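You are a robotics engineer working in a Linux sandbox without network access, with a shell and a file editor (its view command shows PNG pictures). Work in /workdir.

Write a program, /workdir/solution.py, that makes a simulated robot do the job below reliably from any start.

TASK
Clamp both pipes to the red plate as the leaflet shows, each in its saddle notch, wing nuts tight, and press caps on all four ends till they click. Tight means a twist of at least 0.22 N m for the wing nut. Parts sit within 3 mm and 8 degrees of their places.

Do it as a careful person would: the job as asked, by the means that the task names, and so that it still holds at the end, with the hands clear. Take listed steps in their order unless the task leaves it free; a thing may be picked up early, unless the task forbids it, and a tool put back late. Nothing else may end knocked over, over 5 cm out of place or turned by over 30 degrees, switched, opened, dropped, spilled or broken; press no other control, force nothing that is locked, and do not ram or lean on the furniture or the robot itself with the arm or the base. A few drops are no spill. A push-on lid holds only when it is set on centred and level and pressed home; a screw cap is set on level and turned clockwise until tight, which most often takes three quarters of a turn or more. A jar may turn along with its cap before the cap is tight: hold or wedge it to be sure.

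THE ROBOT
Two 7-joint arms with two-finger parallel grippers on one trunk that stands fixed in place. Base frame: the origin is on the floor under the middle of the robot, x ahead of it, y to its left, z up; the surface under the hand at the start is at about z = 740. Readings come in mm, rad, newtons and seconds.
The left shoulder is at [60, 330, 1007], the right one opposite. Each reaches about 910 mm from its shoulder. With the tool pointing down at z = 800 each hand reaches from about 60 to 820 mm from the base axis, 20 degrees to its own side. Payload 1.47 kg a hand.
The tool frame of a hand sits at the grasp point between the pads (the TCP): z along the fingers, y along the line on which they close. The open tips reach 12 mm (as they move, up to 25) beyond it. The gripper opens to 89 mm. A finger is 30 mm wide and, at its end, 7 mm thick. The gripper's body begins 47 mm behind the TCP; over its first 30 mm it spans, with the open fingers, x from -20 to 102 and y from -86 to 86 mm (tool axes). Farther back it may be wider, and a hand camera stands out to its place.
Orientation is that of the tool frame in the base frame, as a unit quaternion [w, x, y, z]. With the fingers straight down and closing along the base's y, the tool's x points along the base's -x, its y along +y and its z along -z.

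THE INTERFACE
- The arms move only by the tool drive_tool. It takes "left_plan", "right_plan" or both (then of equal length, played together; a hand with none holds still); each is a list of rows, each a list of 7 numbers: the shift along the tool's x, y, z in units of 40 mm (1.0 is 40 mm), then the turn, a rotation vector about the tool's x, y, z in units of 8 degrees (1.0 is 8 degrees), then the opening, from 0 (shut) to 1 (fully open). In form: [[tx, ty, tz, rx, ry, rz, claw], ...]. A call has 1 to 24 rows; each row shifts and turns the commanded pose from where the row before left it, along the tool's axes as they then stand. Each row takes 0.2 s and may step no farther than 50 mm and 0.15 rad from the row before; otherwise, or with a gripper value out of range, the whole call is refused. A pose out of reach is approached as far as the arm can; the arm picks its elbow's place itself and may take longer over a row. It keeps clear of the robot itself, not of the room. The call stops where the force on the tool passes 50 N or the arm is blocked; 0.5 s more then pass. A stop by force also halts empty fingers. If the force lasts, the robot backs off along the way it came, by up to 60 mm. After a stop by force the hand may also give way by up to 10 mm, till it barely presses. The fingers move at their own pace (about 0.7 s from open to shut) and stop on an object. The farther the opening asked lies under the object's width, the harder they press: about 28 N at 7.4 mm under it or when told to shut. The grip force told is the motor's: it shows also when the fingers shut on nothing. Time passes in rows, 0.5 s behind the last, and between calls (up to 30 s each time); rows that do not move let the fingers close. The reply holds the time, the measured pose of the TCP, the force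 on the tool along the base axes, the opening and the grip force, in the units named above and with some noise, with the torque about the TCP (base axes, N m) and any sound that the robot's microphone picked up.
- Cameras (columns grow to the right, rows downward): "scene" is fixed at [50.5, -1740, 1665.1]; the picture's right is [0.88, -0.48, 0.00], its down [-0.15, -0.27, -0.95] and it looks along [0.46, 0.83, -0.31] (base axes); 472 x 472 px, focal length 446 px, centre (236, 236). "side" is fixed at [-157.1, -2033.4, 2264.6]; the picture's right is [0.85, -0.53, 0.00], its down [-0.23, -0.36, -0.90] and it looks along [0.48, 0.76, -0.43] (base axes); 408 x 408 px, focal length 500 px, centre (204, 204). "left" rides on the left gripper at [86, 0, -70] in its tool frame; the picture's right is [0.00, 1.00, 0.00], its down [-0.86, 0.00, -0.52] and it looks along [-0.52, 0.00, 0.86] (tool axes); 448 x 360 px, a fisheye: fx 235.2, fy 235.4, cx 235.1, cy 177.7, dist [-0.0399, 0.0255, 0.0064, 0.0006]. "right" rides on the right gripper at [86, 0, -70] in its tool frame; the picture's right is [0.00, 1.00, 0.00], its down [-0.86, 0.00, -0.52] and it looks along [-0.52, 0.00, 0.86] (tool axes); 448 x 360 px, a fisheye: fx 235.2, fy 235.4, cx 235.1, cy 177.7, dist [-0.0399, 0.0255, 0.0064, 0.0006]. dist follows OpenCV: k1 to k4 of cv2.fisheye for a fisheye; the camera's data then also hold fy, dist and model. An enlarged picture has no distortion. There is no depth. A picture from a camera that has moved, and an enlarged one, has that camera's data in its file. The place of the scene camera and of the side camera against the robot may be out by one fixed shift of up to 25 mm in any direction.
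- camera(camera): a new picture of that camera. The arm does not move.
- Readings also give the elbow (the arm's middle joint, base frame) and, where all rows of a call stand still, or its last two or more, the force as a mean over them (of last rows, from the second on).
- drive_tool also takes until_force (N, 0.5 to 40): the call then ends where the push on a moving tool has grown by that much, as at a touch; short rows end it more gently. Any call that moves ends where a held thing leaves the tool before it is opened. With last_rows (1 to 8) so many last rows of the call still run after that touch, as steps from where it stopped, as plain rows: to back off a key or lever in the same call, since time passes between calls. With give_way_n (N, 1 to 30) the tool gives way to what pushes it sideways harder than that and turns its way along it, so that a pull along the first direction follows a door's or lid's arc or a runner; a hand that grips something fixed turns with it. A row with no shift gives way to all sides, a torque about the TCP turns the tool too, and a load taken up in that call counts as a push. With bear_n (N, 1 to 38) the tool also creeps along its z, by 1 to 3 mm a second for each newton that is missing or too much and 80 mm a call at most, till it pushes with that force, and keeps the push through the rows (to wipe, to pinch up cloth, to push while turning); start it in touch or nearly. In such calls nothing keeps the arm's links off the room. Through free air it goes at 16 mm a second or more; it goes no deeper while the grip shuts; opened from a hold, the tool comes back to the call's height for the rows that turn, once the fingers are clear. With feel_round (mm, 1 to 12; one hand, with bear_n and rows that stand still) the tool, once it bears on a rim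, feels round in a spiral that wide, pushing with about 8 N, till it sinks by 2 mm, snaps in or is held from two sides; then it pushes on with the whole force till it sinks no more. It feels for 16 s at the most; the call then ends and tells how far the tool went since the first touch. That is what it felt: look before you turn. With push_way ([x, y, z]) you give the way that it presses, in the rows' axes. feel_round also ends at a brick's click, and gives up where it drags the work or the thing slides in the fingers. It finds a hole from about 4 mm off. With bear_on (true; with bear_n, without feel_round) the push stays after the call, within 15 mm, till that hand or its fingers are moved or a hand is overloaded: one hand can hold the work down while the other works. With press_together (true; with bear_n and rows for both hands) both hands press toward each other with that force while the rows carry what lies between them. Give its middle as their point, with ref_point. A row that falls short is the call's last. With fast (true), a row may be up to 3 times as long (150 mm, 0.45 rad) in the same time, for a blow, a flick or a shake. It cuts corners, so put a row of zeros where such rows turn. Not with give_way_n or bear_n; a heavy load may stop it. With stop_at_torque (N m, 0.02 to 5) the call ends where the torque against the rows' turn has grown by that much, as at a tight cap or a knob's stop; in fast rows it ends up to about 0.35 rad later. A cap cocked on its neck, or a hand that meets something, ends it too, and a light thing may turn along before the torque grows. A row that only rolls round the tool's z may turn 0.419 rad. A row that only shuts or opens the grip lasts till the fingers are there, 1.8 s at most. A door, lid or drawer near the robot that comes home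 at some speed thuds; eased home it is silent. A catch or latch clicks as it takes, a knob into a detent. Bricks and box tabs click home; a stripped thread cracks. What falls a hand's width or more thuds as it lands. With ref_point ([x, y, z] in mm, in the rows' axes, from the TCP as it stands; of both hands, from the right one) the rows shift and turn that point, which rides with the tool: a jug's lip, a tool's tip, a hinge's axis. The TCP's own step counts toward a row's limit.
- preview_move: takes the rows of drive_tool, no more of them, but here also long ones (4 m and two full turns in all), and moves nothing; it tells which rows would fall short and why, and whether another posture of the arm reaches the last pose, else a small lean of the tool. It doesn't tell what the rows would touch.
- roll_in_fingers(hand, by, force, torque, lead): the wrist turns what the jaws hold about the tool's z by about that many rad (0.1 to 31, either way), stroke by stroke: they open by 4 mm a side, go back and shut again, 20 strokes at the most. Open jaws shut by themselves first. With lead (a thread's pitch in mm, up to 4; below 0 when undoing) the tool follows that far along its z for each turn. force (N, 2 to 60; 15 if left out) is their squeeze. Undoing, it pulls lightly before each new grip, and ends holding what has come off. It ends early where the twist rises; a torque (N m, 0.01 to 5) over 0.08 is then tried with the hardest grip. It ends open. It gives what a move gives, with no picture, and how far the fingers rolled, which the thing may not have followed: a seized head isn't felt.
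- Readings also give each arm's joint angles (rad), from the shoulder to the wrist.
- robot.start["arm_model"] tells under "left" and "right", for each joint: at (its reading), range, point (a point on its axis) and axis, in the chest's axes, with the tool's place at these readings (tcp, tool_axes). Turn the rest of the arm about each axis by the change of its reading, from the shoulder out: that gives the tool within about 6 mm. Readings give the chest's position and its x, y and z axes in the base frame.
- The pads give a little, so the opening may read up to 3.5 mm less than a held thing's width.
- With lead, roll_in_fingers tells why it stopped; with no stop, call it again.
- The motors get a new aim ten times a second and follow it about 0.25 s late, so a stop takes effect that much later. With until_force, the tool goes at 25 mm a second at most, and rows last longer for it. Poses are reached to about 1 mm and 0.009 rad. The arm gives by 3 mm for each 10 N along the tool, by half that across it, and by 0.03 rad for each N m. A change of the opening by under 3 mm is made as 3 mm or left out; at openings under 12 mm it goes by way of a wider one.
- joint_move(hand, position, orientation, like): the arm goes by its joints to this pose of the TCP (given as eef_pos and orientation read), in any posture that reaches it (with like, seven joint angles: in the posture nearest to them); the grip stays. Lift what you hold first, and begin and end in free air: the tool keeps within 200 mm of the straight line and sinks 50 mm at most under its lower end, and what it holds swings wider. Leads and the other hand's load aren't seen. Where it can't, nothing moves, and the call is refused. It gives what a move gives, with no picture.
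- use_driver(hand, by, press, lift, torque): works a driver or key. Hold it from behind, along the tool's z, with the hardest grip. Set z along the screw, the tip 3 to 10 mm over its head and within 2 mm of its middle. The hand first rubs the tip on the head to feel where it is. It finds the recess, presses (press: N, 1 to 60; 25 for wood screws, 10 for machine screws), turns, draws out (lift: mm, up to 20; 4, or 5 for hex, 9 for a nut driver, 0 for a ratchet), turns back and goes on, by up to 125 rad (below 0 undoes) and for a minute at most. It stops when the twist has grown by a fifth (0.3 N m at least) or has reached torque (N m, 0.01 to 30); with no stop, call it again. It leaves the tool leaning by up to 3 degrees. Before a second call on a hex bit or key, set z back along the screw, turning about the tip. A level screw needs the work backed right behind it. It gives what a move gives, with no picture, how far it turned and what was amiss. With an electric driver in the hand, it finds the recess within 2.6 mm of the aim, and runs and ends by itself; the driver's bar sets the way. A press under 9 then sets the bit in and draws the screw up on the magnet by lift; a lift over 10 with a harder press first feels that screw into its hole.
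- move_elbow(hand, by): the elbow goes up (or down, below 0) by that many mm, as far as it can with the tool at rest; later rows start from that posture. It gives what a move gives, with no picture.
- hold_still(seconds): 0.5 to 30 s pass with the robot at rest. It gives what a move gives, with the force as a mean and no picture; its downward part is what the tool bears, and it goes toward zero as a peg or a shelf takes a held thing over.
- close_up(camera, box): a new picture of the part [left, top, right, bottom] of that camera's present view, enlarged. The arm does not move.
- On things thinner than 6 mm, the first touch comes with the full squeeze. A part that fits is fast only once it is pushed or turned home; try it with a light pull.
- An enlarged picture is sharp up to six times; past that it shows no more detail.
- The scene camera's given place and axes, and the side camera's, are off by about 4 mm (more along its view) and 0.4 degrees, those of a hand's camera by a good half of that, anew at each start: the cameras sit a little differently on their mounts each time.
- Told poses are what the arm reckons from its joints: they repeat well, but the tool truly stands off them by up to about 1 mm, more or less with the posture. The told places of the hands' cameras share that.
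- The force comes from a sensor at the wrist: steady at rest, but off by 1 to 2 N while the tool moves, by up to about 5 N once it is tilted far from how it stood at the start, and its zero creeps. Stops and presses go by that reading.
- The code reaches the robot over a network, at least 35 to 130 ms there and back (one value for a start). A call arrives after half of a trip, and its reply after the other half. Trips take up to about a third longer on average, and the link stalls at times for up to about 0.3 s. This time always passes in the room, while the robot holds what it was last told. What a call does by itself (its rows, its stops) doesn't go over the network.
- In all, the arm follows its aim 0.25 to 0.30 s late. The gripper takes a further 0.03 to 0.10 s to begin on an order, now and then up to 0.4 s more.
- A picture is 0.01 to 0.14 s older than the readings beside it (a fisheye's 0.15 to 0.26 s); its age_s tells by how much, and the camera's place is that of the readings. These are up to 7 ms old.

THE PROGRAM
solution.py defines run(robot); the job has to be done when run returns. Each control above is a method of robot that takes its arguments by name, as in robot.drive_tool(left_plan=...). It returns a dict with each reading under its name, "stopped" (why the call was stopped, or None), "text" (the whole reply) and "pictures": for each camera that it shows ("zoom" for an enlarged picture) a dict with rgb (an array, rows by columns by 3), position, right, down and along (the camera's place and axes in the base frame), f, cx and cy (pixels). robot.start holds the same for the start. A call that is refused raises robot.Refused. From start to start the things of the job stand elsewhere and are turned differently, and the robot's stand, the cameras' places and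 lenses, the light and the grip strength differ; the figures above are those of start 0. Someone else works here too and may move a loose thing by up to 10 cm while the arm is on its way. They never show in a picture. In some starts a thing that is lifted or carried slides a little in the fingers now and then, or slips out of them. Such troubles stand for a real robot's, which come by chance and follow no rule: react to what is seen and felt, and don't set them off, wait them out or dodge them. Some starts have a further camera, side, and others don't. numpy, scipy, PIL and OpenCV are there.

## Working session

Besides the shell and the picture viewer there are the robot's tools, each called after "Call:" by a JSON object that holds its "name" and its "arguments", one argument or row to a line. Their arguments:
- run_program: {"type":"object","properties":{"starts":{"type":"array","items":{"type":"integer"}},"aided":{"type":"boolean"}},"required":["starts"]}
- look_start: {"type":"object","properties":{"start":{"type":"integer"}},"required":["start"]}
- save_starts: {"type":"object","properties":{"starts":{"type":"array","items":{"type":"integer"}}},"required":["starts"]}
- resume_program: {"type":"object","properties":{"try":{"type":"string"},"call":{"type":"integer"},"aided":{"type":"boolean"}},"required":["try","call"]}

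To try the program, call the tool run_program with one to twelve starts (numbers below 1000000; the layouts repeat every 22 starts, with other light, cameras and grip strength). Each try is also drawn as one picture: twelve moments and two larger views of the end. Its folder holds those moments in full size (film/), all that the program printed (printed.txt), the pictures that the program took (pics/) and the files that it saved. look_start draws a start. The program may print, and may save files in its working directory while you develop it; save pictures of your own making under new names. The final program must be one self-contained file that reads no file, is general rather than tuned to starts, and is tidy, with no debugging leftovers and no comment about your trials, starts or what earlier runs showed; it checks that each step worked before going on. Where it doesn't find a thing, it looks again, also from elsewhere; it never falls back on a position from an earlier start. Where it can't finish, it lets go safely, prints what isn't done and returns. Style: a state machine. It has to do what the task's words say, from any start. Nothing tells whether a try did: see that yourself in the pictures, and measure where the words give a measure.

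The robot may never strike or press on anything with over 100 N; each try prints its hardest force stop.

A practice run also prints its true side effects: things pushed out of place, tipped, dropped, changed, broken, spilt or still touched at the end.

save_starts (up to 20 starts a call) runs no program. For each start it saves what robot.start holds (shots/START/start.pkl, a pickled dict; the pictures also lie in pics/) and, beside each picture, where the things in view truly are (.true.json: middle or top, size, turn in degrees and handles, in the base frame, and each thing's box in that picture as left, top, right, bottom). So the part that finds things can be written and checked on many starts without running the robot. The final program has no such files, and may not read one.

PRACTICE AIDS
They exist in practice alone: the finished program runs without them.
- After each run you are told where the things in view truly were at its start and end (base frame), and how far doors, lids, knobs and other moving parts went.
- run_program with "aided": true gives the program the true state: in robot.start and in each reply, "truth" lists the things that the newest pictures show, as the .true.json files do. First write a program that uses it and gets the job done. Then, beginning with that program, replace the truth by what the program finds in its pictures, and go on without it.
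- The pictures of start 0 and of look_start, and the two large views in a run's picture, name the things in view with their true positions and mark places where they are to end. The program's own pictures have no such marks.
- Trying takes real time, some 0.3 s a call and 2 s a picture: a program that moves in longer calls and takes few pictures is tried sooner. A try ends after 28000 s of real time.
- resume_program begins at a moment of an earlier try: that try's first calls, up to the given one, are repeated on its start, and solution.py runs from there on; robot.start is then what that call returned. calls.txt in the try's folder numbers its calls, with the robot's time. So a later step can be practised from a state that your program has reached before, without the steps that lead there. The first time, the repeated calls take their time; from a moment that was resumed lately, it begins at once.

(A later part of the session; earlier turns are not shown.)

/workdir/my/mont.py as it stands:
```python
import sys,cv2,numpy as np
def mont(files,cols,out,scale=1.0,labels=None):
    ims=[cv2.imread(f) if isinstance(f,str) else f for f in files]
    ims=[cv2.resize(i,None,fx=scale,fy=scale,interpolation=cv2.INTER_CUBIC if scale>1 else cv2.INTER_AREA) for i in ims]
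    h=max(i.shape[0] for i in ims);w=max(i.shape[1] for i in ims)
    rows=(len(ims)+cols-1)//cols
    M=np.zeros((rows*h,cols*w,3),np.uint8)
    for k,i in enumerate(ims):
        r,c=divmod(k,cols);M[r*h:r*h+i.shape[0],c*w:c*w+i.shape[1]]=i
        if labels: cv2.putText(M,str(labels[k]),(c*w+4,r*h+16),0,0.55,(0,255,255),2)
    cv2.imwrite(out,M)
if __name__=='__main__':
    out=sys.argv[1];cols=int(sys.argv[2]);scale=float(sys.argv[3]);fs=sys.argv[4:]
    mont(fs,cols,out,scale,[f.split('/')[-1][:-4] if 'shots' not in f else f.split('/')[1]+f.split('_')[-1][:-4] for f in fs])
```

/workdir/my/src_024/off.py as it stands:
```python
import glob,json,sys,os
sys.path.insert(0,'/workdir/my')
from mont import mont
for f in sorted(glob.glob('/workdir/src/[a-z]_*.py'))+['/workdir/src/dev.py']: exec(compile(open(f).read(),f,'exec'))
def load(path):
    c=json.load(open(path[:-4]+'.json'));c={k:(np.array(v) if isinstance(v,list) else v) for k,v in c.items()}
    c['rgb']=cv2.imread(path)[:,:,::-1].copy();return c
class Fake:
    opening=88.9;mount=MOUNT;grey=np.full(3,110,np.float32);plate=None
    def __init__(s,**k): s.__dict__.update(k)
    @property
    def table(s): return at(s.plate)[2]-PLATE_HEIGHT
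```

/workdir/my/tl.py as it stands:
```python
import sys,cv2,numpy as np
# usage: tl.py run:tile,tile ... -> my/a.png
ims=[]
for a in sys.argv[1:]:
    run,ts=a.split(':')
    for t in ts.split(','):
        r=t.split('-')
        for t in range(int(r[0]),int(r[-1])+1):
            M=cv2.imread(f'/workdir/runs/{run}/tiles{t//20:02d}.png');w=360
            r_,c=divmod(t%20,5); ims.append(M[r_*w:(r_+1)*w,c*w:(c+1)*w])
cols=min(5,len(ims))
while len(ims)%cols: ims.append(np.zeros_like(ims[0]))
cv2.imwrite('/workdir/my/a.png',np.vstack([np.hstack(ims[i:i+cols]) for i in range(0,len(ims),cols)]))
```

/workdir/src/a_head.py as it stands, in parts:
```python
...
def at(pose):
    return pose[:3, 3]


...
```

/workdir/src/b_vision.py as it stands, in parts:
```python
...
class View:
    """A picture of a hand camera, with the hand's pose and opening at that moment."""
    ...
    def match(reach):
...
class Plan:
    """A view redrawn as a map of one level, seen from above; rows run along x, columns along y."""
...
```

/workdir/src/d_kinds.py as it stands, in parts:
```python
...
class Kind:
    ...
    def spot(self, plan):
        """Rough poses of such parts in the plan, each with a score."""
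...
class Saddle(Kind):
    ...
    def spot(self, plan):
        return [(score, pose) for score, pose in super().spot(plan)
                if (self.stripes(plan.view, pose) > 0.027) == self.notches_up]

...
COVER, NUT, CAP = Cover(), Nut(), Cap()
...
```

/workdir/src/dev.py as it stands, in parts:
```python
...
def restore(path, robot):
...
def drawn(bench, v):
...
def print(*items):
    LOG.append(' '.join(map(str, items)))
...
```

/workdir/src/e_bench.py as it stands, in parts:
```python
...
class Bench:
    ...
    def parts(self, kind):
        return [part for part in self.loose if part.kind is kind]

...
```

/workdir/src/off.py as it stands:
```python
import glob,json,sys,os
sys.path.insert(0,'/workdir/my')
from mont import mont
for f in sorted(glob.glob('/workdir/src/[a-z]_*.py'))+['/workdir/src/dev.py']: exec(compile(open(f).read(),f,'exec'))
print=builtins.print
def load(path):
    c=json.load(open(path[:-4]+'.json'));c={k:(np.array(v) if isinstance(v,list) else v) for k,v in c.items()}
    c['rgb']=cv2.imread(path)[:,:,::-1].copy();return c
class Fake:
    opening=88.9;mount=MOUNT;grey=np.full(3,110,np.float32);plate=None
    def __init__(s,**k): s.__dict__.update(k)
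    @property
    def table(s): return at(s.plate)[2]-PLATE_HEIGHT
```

```bash
cd /workdir; python3 - <<'EOF'
import re,glob
for f in sorted(glob.glob('runs/028*/log.txt')):
    L=open(f).read().split('\n'); print(f)
    row=[]
    for l in L:
        if 'mouth' in l: row=[l.split()[-1]]
        m=re.match(r'\s+touch d \[(.*?)\]',l)
        if m: row.append('dz'+m[1].split()[2])
        m=re.match(r'\s+shove \[(.*?)\] \[(.*?)\] ?(.*)',l)
        if m:
            p=[float(x) for x in m[1].split()]; F=[float(x) for x in m[2].split()]
            if -F[0]>2.5 or m[3]: row.append(f'{p[0]:.1f}:{-F[0]:.0f}'+('!' if m[3] else ''))
        if 'press_cap' in l: row.append('|')
        if 'check cap' in l: print('  ',' '.join(row),'>',l[15:35])
EOF
grep -h "nut touch" runs/028*/log.txt | tr '\n' ' '; grep -h "stroke 1 " runs/028*/log.txt | cut -c1-60; grep -h "short" runs/028*/log.txt; grep -h "plate touch" runs/028*/log.txt | tr '\n' ' '
```

```text
runs/028_start0/log.txt
   0.16 dz0.41 -0.7:6 -0.5:12 -0.4:15 | -1.8:9 -1.5:13 -0.1:18! >  [0.09 0.26 0.71] r 
   0.16 dz0.78 0.0:6 0.3:12 0.4:14 0.4:14 | -1.3:8 -1.1:14 -0.8:20 0.2:23! >  [-0.4   0.42  0.49]
   0.17 dz-0.4 -1.1:7 -0.6:13 0.2:15! | >  [-1.12  0.28 -0.26]
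   0.16 dz0.66 -0.2:8 0.0:12 0.2:15 | -1.9:5 -1.6:11 -1.4:17 -0.3:24! >  [-0.96  0.55  0.08]
runs/028_start1/log.txt
   0.15 dz1.4 -8.4:6 0.8:4 1.0:10 | -1.1:8 -0.9:12 -0.7:18 0.5:22! >  [-1.67 -0.61  0.67]
   0.14 dz1. -8.3:7 0.7:5 0.9:11 1.1:14 | -1.2:3 -1.0:10 -0.7:16 -0.3:21 0.5:26! >  [-0.46  0.14  0.46]
   0.16 dz0.76 -0.2:6 0.0:12 0.2:14 | -1.2:3 -1.0:10 -0.7:17 -0.4:23 0.5:28! >  [-0.59 -0.3   0.67]
   0.16 dz0.73 0.0:6 0.2:13 0.4:14 | -1.2:3 -1.0:10 -0.7:18 -0.3:24 0.6:28! >  [-0.97 -0.83  0.69]
runs/028_start19/log.txt
runs/028_start2/log.txt
   0.19 dz0.86 0.0:4 0.3:12 0.4:12 0.5:15 | -1.1:8 -0.9:14 0.3:18! >  [-1.03 -0.95  0.31]
   0.20 dz0.88 0.3:6 0.5:12 0.7:14 0.7:14 | -1.1:9 -0.8:15 0.4:20! >  [-0.78 -0.43  0.25]
   0.22 dz0.61 -0.1:7 0.2:14 0.5:16 | -0.9:10 -0.5:16 0.7:21! >  [-0.99 -0.55 -0.16]
   0.22 dz1.19 0.8:5 1.2:12 | -0.9:10 -0.8:17 -0.2:23 0.8:27! >  [ 0.12 -0.94  0.44]
runs/028_start3/log.txt
   0.18 dz1.44 0.5:5 0.8:10 0.9:13 1.0:14 | -0.8:8 -0.6:12 -0.5:17 -0.1:22 0.7:27! >  [-0.18  0.16  1.42]
   0.17 dz1.6 0.9:4 1.2:11 | -0.7:8 -0.5:13 0.2:20 0.4:25 1.2:28! >  [0.11 0.64 1.24] r 
   0.16 dz1.21 0.7:6 0.9:11 1.4:16 | -0.6:8 -0.1:16 1.0:20! >  [-0.97  0.43  1.32]
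   0.17 dz1.26 0.6:6 0.8:11 1.4:15 | -0.4:8 -0.3:14 0.7:22! >  [-0.03  0.15  1.58]
runs/028_start4/log.txt
   0.15 dz1.37 0.8:3 1.1:11 | -0.8:7 -0.6:15 -0.3:19 0.1:25 1.1:31! >  [0.03 0.33 0.9 ] r 
   0.14 dz1.35 0.6:5 1.1:13 | -1.0:8 -0.5:14 -0.2:21 0.8:25! >  [0.5  1.11 0.68] r 
   0.15 dz0.89 -9.3:3 0.0:7 0.2:12 0.3:14 | -1.0:3 -0.7:9 -0.4:17 -0.2:22 0.7:28! >  [-0.73  0.98  0.71]
   0.14 dz0.71 -0.0:8 0.2:12 0.4:15 | -0.8:10 -0.5:17 0.6:22! >  [-0.46  0.28  0.41]
runs/028_start6/log.txt
   0.17 dz1.16 -9.3:8 0.1:5 0.3:11 0.6:14 0.7:16 | -1.8:9 -1.4:16 -1.1:20 -0.1:26! >  [-1.28 -0.87  0.78]
   0.17 dz0.63 -2.9:3 -0.3:4 -0.1:11 0.1:14 | -1.8:9 -1.5:16 -1.1:21 0.0:27! >  [-0.85 -1.18  0.23]
   0.16 dz0.53 -10.4:3 -0.4:6 -0.0:12 0.1:14 | -1.6:4 -1.4:10 -1.1:17 -1.2:23 0.1:30! >  [-0.44 -1.29  0.29]
   0.17 dz1.08 -0.3:7 0.2:12 1.2:12! | >  [-0.89 -0.99  0.71]
runs/028_start7/log.txt
    nut touch 3.13     nut touch 4.04     nut touch 3.08     nut touch 8.33     nut touch 3.15     nut touch 4.08     nut touch 3.28     nut touch 2.65     nut touch 3.27     nut touch 4.61     nut touch 7.59     nut touch 8.47     stroke 1 7.57 1.00 d [ 0.01 -0.01  0.74] r [-0.    0.   
    stroke 1 6.59 1.00 d [-0.3   0.63 -1.05] r [-0.   -0.   
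    stroke 1 6.78 0.94 d [ 0.11 -0.14 -0.2 ] r [0. 0. 0.]
    stroke 1 7.21 1.00 d [-0.33 -0.37  0.27] r [-0.   -0.   
    stroke 1 7.10 0.97 d [0.07 0.02 0.55] r [ 0.  -0.  -0.2]
    stroke 1 7.45 1.00 d [-0.07 -0.15 -0.54] r [-0.   -0.   
    stroke 1 7.18 0.97 d [ 0.14 -0.28  0.4 ] r [-0.   -0.   
    stroke 1 7.98 1.00 d [0.1  0.08 2.03] r [-0. -0.  0.]
    stroke 1 7.20 0.99 d [ 0.43 -0.37  0.33] r [-0.    0.   
    stroke 1 7.61 1.00 d [-0.07  0.18 -0.5 ] r [-0.   -0.   
    stroke 1 6.88 1.00 d [-0.17 -0.28  0.3 ] r [-0.   -0.   
    stroke 1 7.24 0.99 d [-0.03 -0.31  0.17] r [-0.    0.   
    short [ 1.7 -1.9  1.7] 0.20 [ 0.  -0.3 -0.1] [ 1.01 -0.98 -0.92  2.33 -0.72  1.55  0.4 ]
    short [ 3.31  0.07 -0.34] 0.38 [-0.1 -0.6  0.1] [ 0.68  0.65  0.59  1.63 -0.41  0.99  1.41]
    short [ 3.77  2.2  -0.19] 0.74 [-0.9 -0.1  0.3] [ 0.38  0.48  0.3   1.78 -0.16  0.9   1.05]
    short [ 1.9  -0.69  2.56] 0.38 [ 0.   0.  -0.6] [ 0.27  0.12  0.61  2.31 -0.11  0.73  0.97]
    short [-2.91  1.53  0.62] 0.34 [-0.1  0.1 -0.2] [-0.23  0.62  0.71  1.7  -0.47  1.   -2.23]
    short [-3.33 -0.61  1.19] 0.40 [ 0.1 -0.1  0.2] [-0.17  0.59  0.77  1.79 -0.48  0.97 -2.23]
    short [-3.3   0.14  0.77] 0.48 [ 0.3 -0.2  0.2] [-0.1   0.56  0.68  1.79 -0.43  0.95 -2.25]
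    plate touch -0.70     plate touch -0.13     plate touch -1.13     plate touch -0.35     plate touch -1.71     plate touch -0.34     plate touch -0.93     plate touch -0.04     plate touch -0.83     plate touch 0.43     plate touch -0.83     plate touch 0.31     plate touch -1.19     plate touch -0.27     plate touch -0.75     plate touch -0.03 
```

View /workdir/runs/028_start1/film.png

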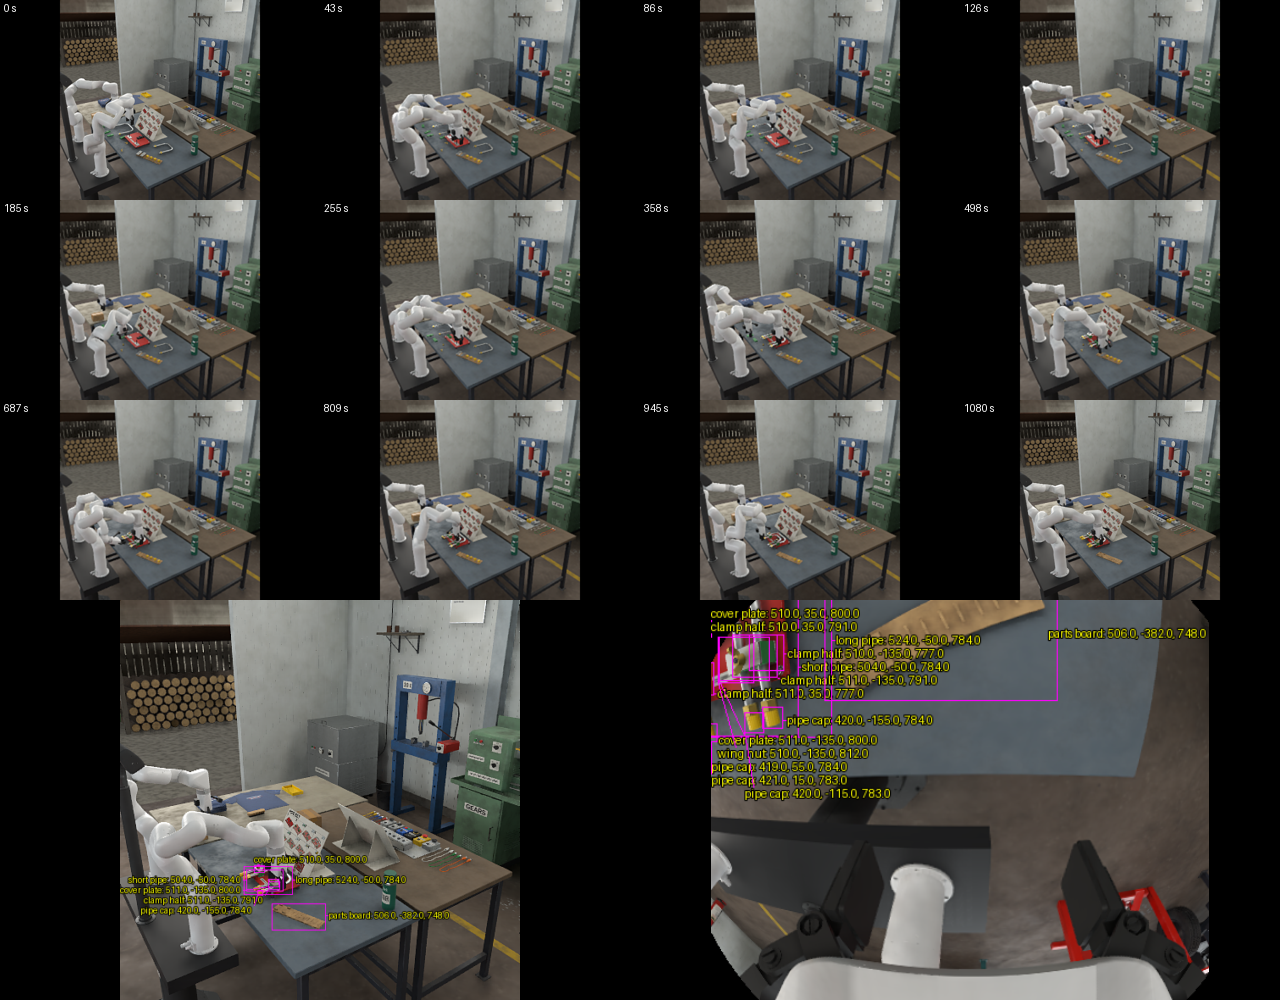

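```bash
cd /workdir; cp -r src my/src_028; head -24 runs/028_start7/log.txt | cut -c1-150; cd src; cat > t8.py <<'EOF'
exec(open('off.py').read())
job, st = restore('/workdir/runs/028_start7/job0267.pkl', None)
b = job.bench; ims = []
COVER.least_score = 0.2
fs = sorted(glob.glob('/workdir/runs/028_start7/pics/*_left.png') + glob.glob('/workdir/runs/028_start7/pics/*_right.png'))
for f in fs[-4:]:
    v = View(load(f), b.left if 'left' in f else b.right); v.opening = 88.9
    ims.append(drawn(b, v)); print(f)
    eye = at(v.pose); reach = 1.3 * (eye[2] - b.table)
    plan = Plan(v, b.table + 10, np.maximum(eye[:2] - reach, (230, -720)), eye[:2] + (reach / 3, reach), 1.5)
    print(eye, [(round(s, 2), at(p).round()) for s, p in COVER.spot(plan)])
mont(ims, 4, '/workdir/my/b.png', 1.0)
EOF
python3 t8.py; cd ..; python3 my/tl.py 028_start19:14-31 028_start7:56-57
```

```text
[0 t0] set_up 
    plate touch -0.75
    plate touch -0.03
[52 t14] survey 
    counts [1, 1, 2, 2, 2, 4, 2]
    inspect wing nut 0.90 0.76
[74 t16] take wing nut [462. -40. 748.] tilt 92 [('l', 38, 14, 0.0)] > set_down [413. -21. 744.] tilt 27
    again wing nut d [-0.06  0.01 -0.42] r [-0.   -0.    0.01] 0.98 0.90
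[80 t18] set_down 
    left 3.91
    inspect cover plate 0.86
[91 t19] take cover plate [ 480. -150.  756.] tilt 0 [('r', 30, 7, 3.4)] > set_down [ 572. -432.  742.] tilt 0
    again cover plate d [-0.04 -0.49 -0.3 ] r [0.   0.   0.18] 0.97 0.98
[97 t21] set_down 
    left 4.49
    inspect cover plate 0.85
[106 t22] take cover plate [ 475. -198.  756.] tilt 0 [('r', 30, 14, 1.0)] > set_down [ 418. -471.  742.] tilt 0
    again cover plate d [ 0.09 -0.06 -0.57] r [0.   0.   0.01] 0.97 0.97
[112 t24] set_down 
    left 4.19
    inspect lower saddle 1.00
[123 t25] take lower saddle [433. 316. 740.] tilt 0 [('l', 67, 14, 0.0)] > slip_on [560.  35. 769.] tilt 0
    again lower saddle d [-0.01 -0.    0.43] r [0.   0.   0.01] 1.00 1.00
[129 t27] slip_on 
/workdir/runs/028_start7/pics/267_right.png
[433.06 231.24 908.92] [(0.4, array([350., 213., 740.]))]
/workdir/runs/028_start7/pics/289_right.png
[ 439.83 -470.37  907.68] [(0.44, array([ 321., -335.,  740.])), (0.32, array([ 350., -404.,  740.])), (0.91, array([ 417., -470.,  740.]))]
/workdir/runs/028_start7/pics/314_left.png
[ 615.04   38.4  1074.65] [(0.59, array([551.,  34., 766.])), (0.68, array([663., -56., 766.])), (0.22, array([739., 458., 740.])), (0.33, array([750., 383., 740.])), (0.21, array([751., 420., 740.])), (0.27, array([762., 397., 740.]))]
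/workdir/runs/028_start7/pics/319_right.png
[685.24 -56.06 914.46] [(0.67, array([ 472., -114.,  756.])), (0.34, array([750., 135., 740.]))]
```

View /workdir/my/b.png

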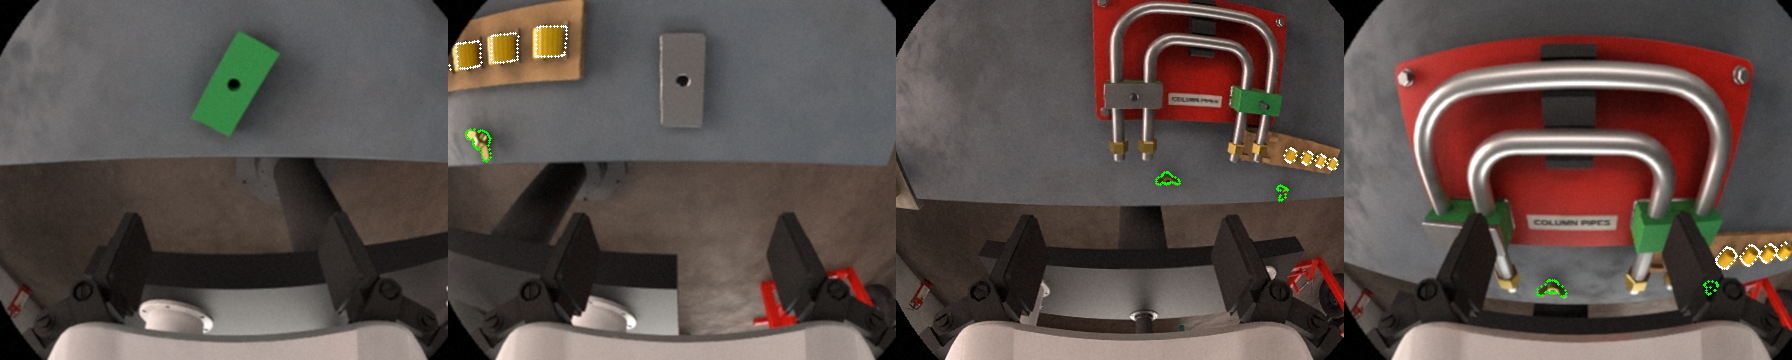

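View /workdir/my/a.png

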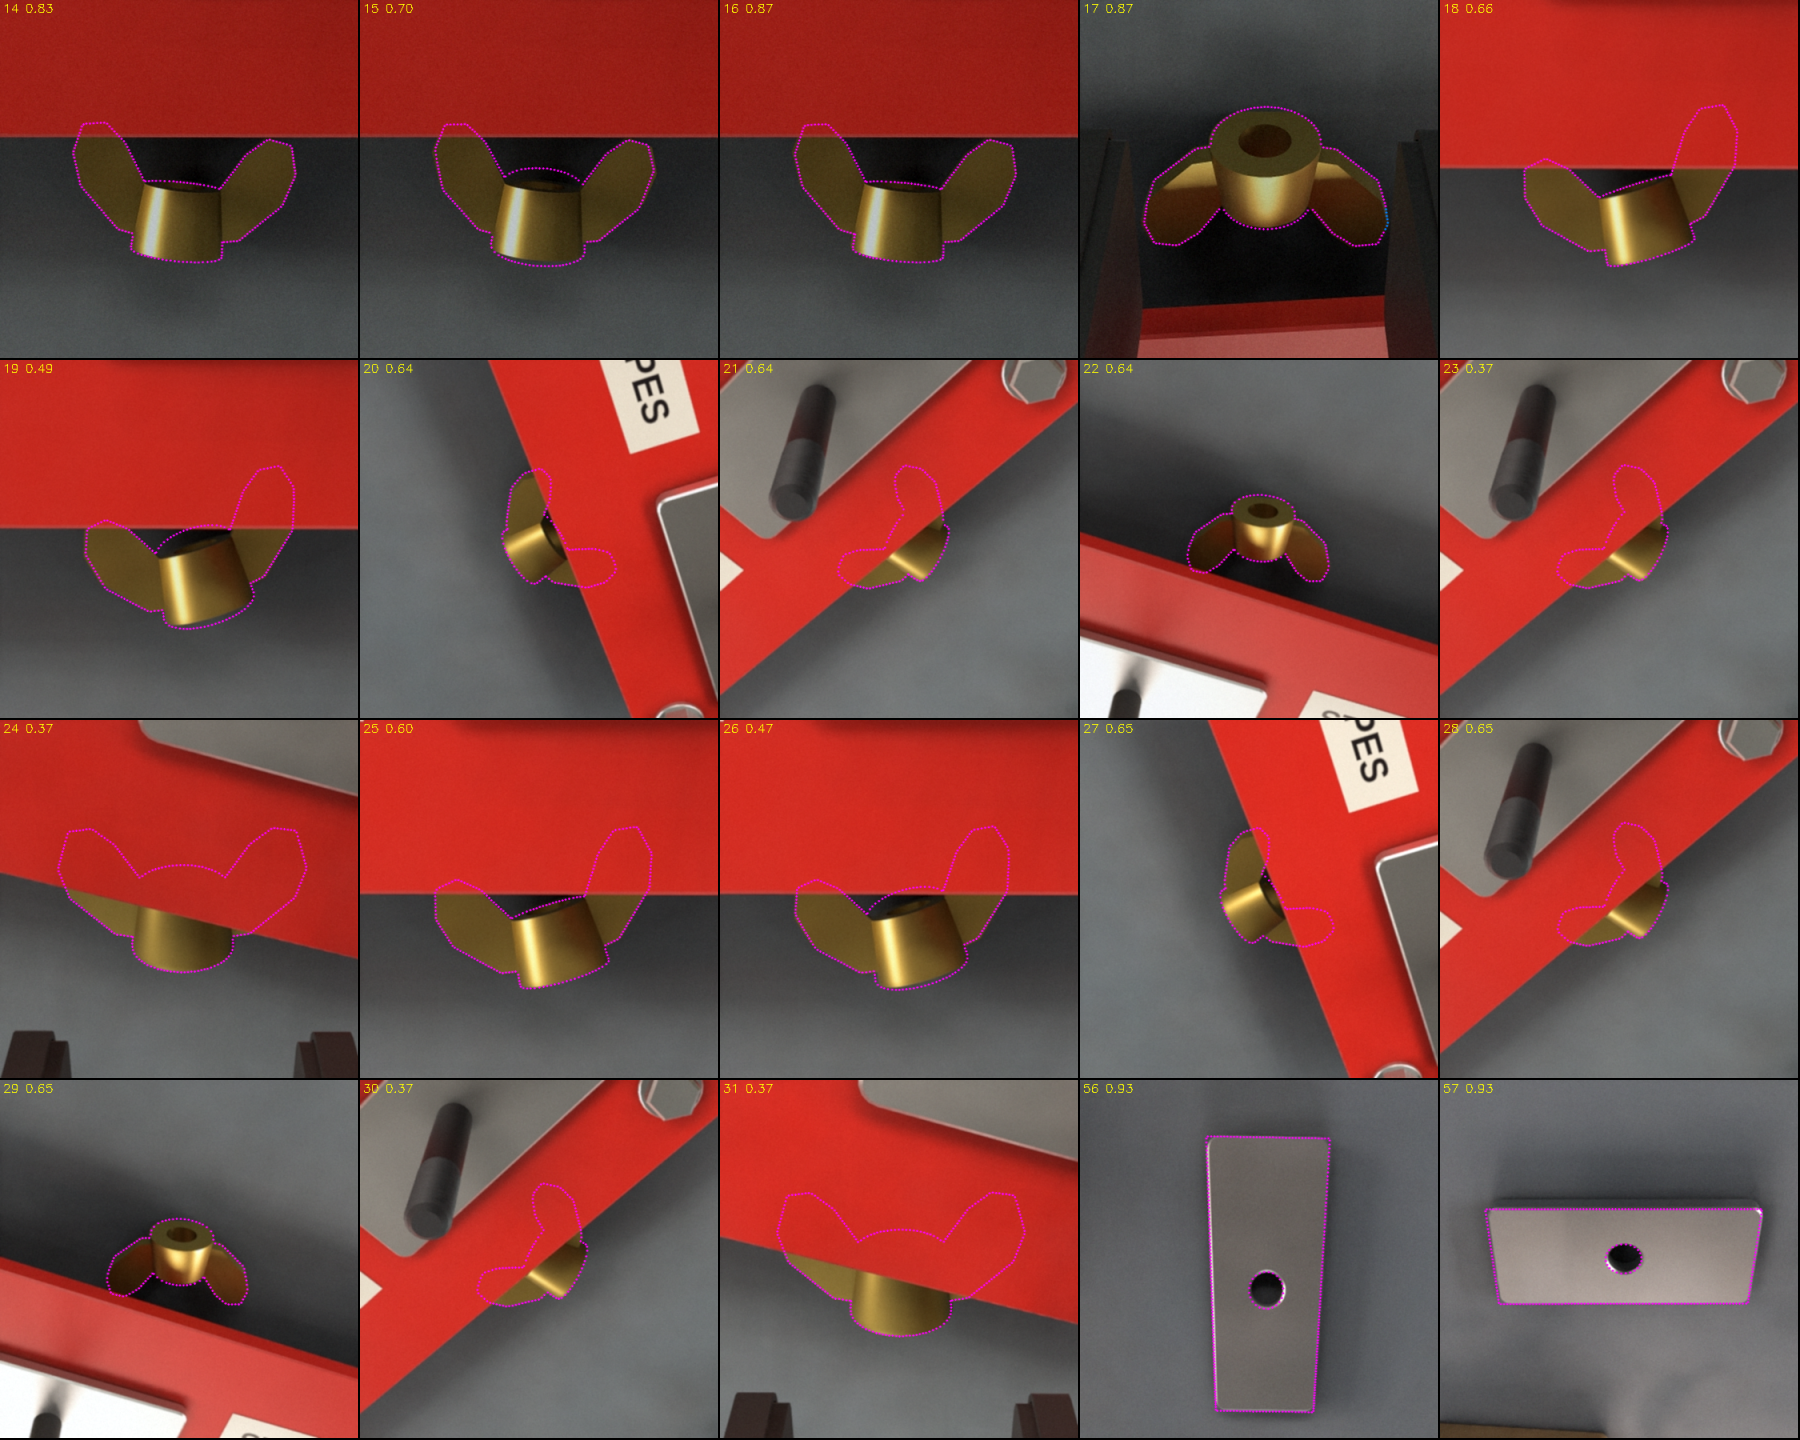

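```bash
cd /workdir/src; cat > t8.py <<'EOF'
exec(open('off.py').read())
for f in sorted(glob.glob('/workdir/runs/028_start7/job*.pkl')):
    job, st = restore(f, None)
    print(f[-8:-4], st, [(at(p.pose).round().tolist(), round(p.score, 2), round(p.distance)) for p in job.bench.parts(COVER)])
EOF
python3 t8.py | awk '{k=$0; sub(/^[0-9]+ /,"",k); if (k!=p) print; p=k}'; python3 ../my/tl.py 028_start7:63-66,83-85
```

```text
0070 choose [([480.0, -149.0, 756.0], 0.86, 328), ([476.0, -197.0, 756.0], 0.83, 331)]
0073 choose [([480.0, -148.0, 755.0], 0.79, 185), ([475.0, -196.0, 755.0], 0.71, 216)]
0090 choose [([480.0, -150.0, 756.0], 0.88, 154), ([475.0, -198.0, 756.0], 0.79, 163)]
0102 choose [([475.0, -198.0, 756.0], 0.79, 163), ([572.0, -432.0, 742.0], 0.88, 154)]
0105 choose [([572.0, -432.0, 742.0], 0.88, 154), ([475.0, -198.0, 756.0], 0.84, 154)]
0117 choose [([572.0, -432.0, 742.0], 0.88, 154), ([418.0, -471.0, 742.0], 0.84, 154)]
0164 choose [([418.0, -471.0, 742.0], 0.84, 154)]
0250 choose [([417.0, -470.0, 741.0], 0.91, 169)]
0267 recover []
0271 search []
0273 choose [([663.0, -56.0, 766.0], 0.68, 626)]
0277 recover [([472.0, -114.0, 756.0], 0.67, 572)]
0282 search [([472.0, -114.0, 756.0], 0.67, 572)]
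0294 choose [([472.0, -114.0, 756.0], 0.67, 572), ([764.0, -22.0, 757.0], 1.0, 0)]
0298 recover [([472.0, -114.0, 756.0], 0.67, 572), ([764.0, -22.0, 757.0], 1.0, 0)]
```

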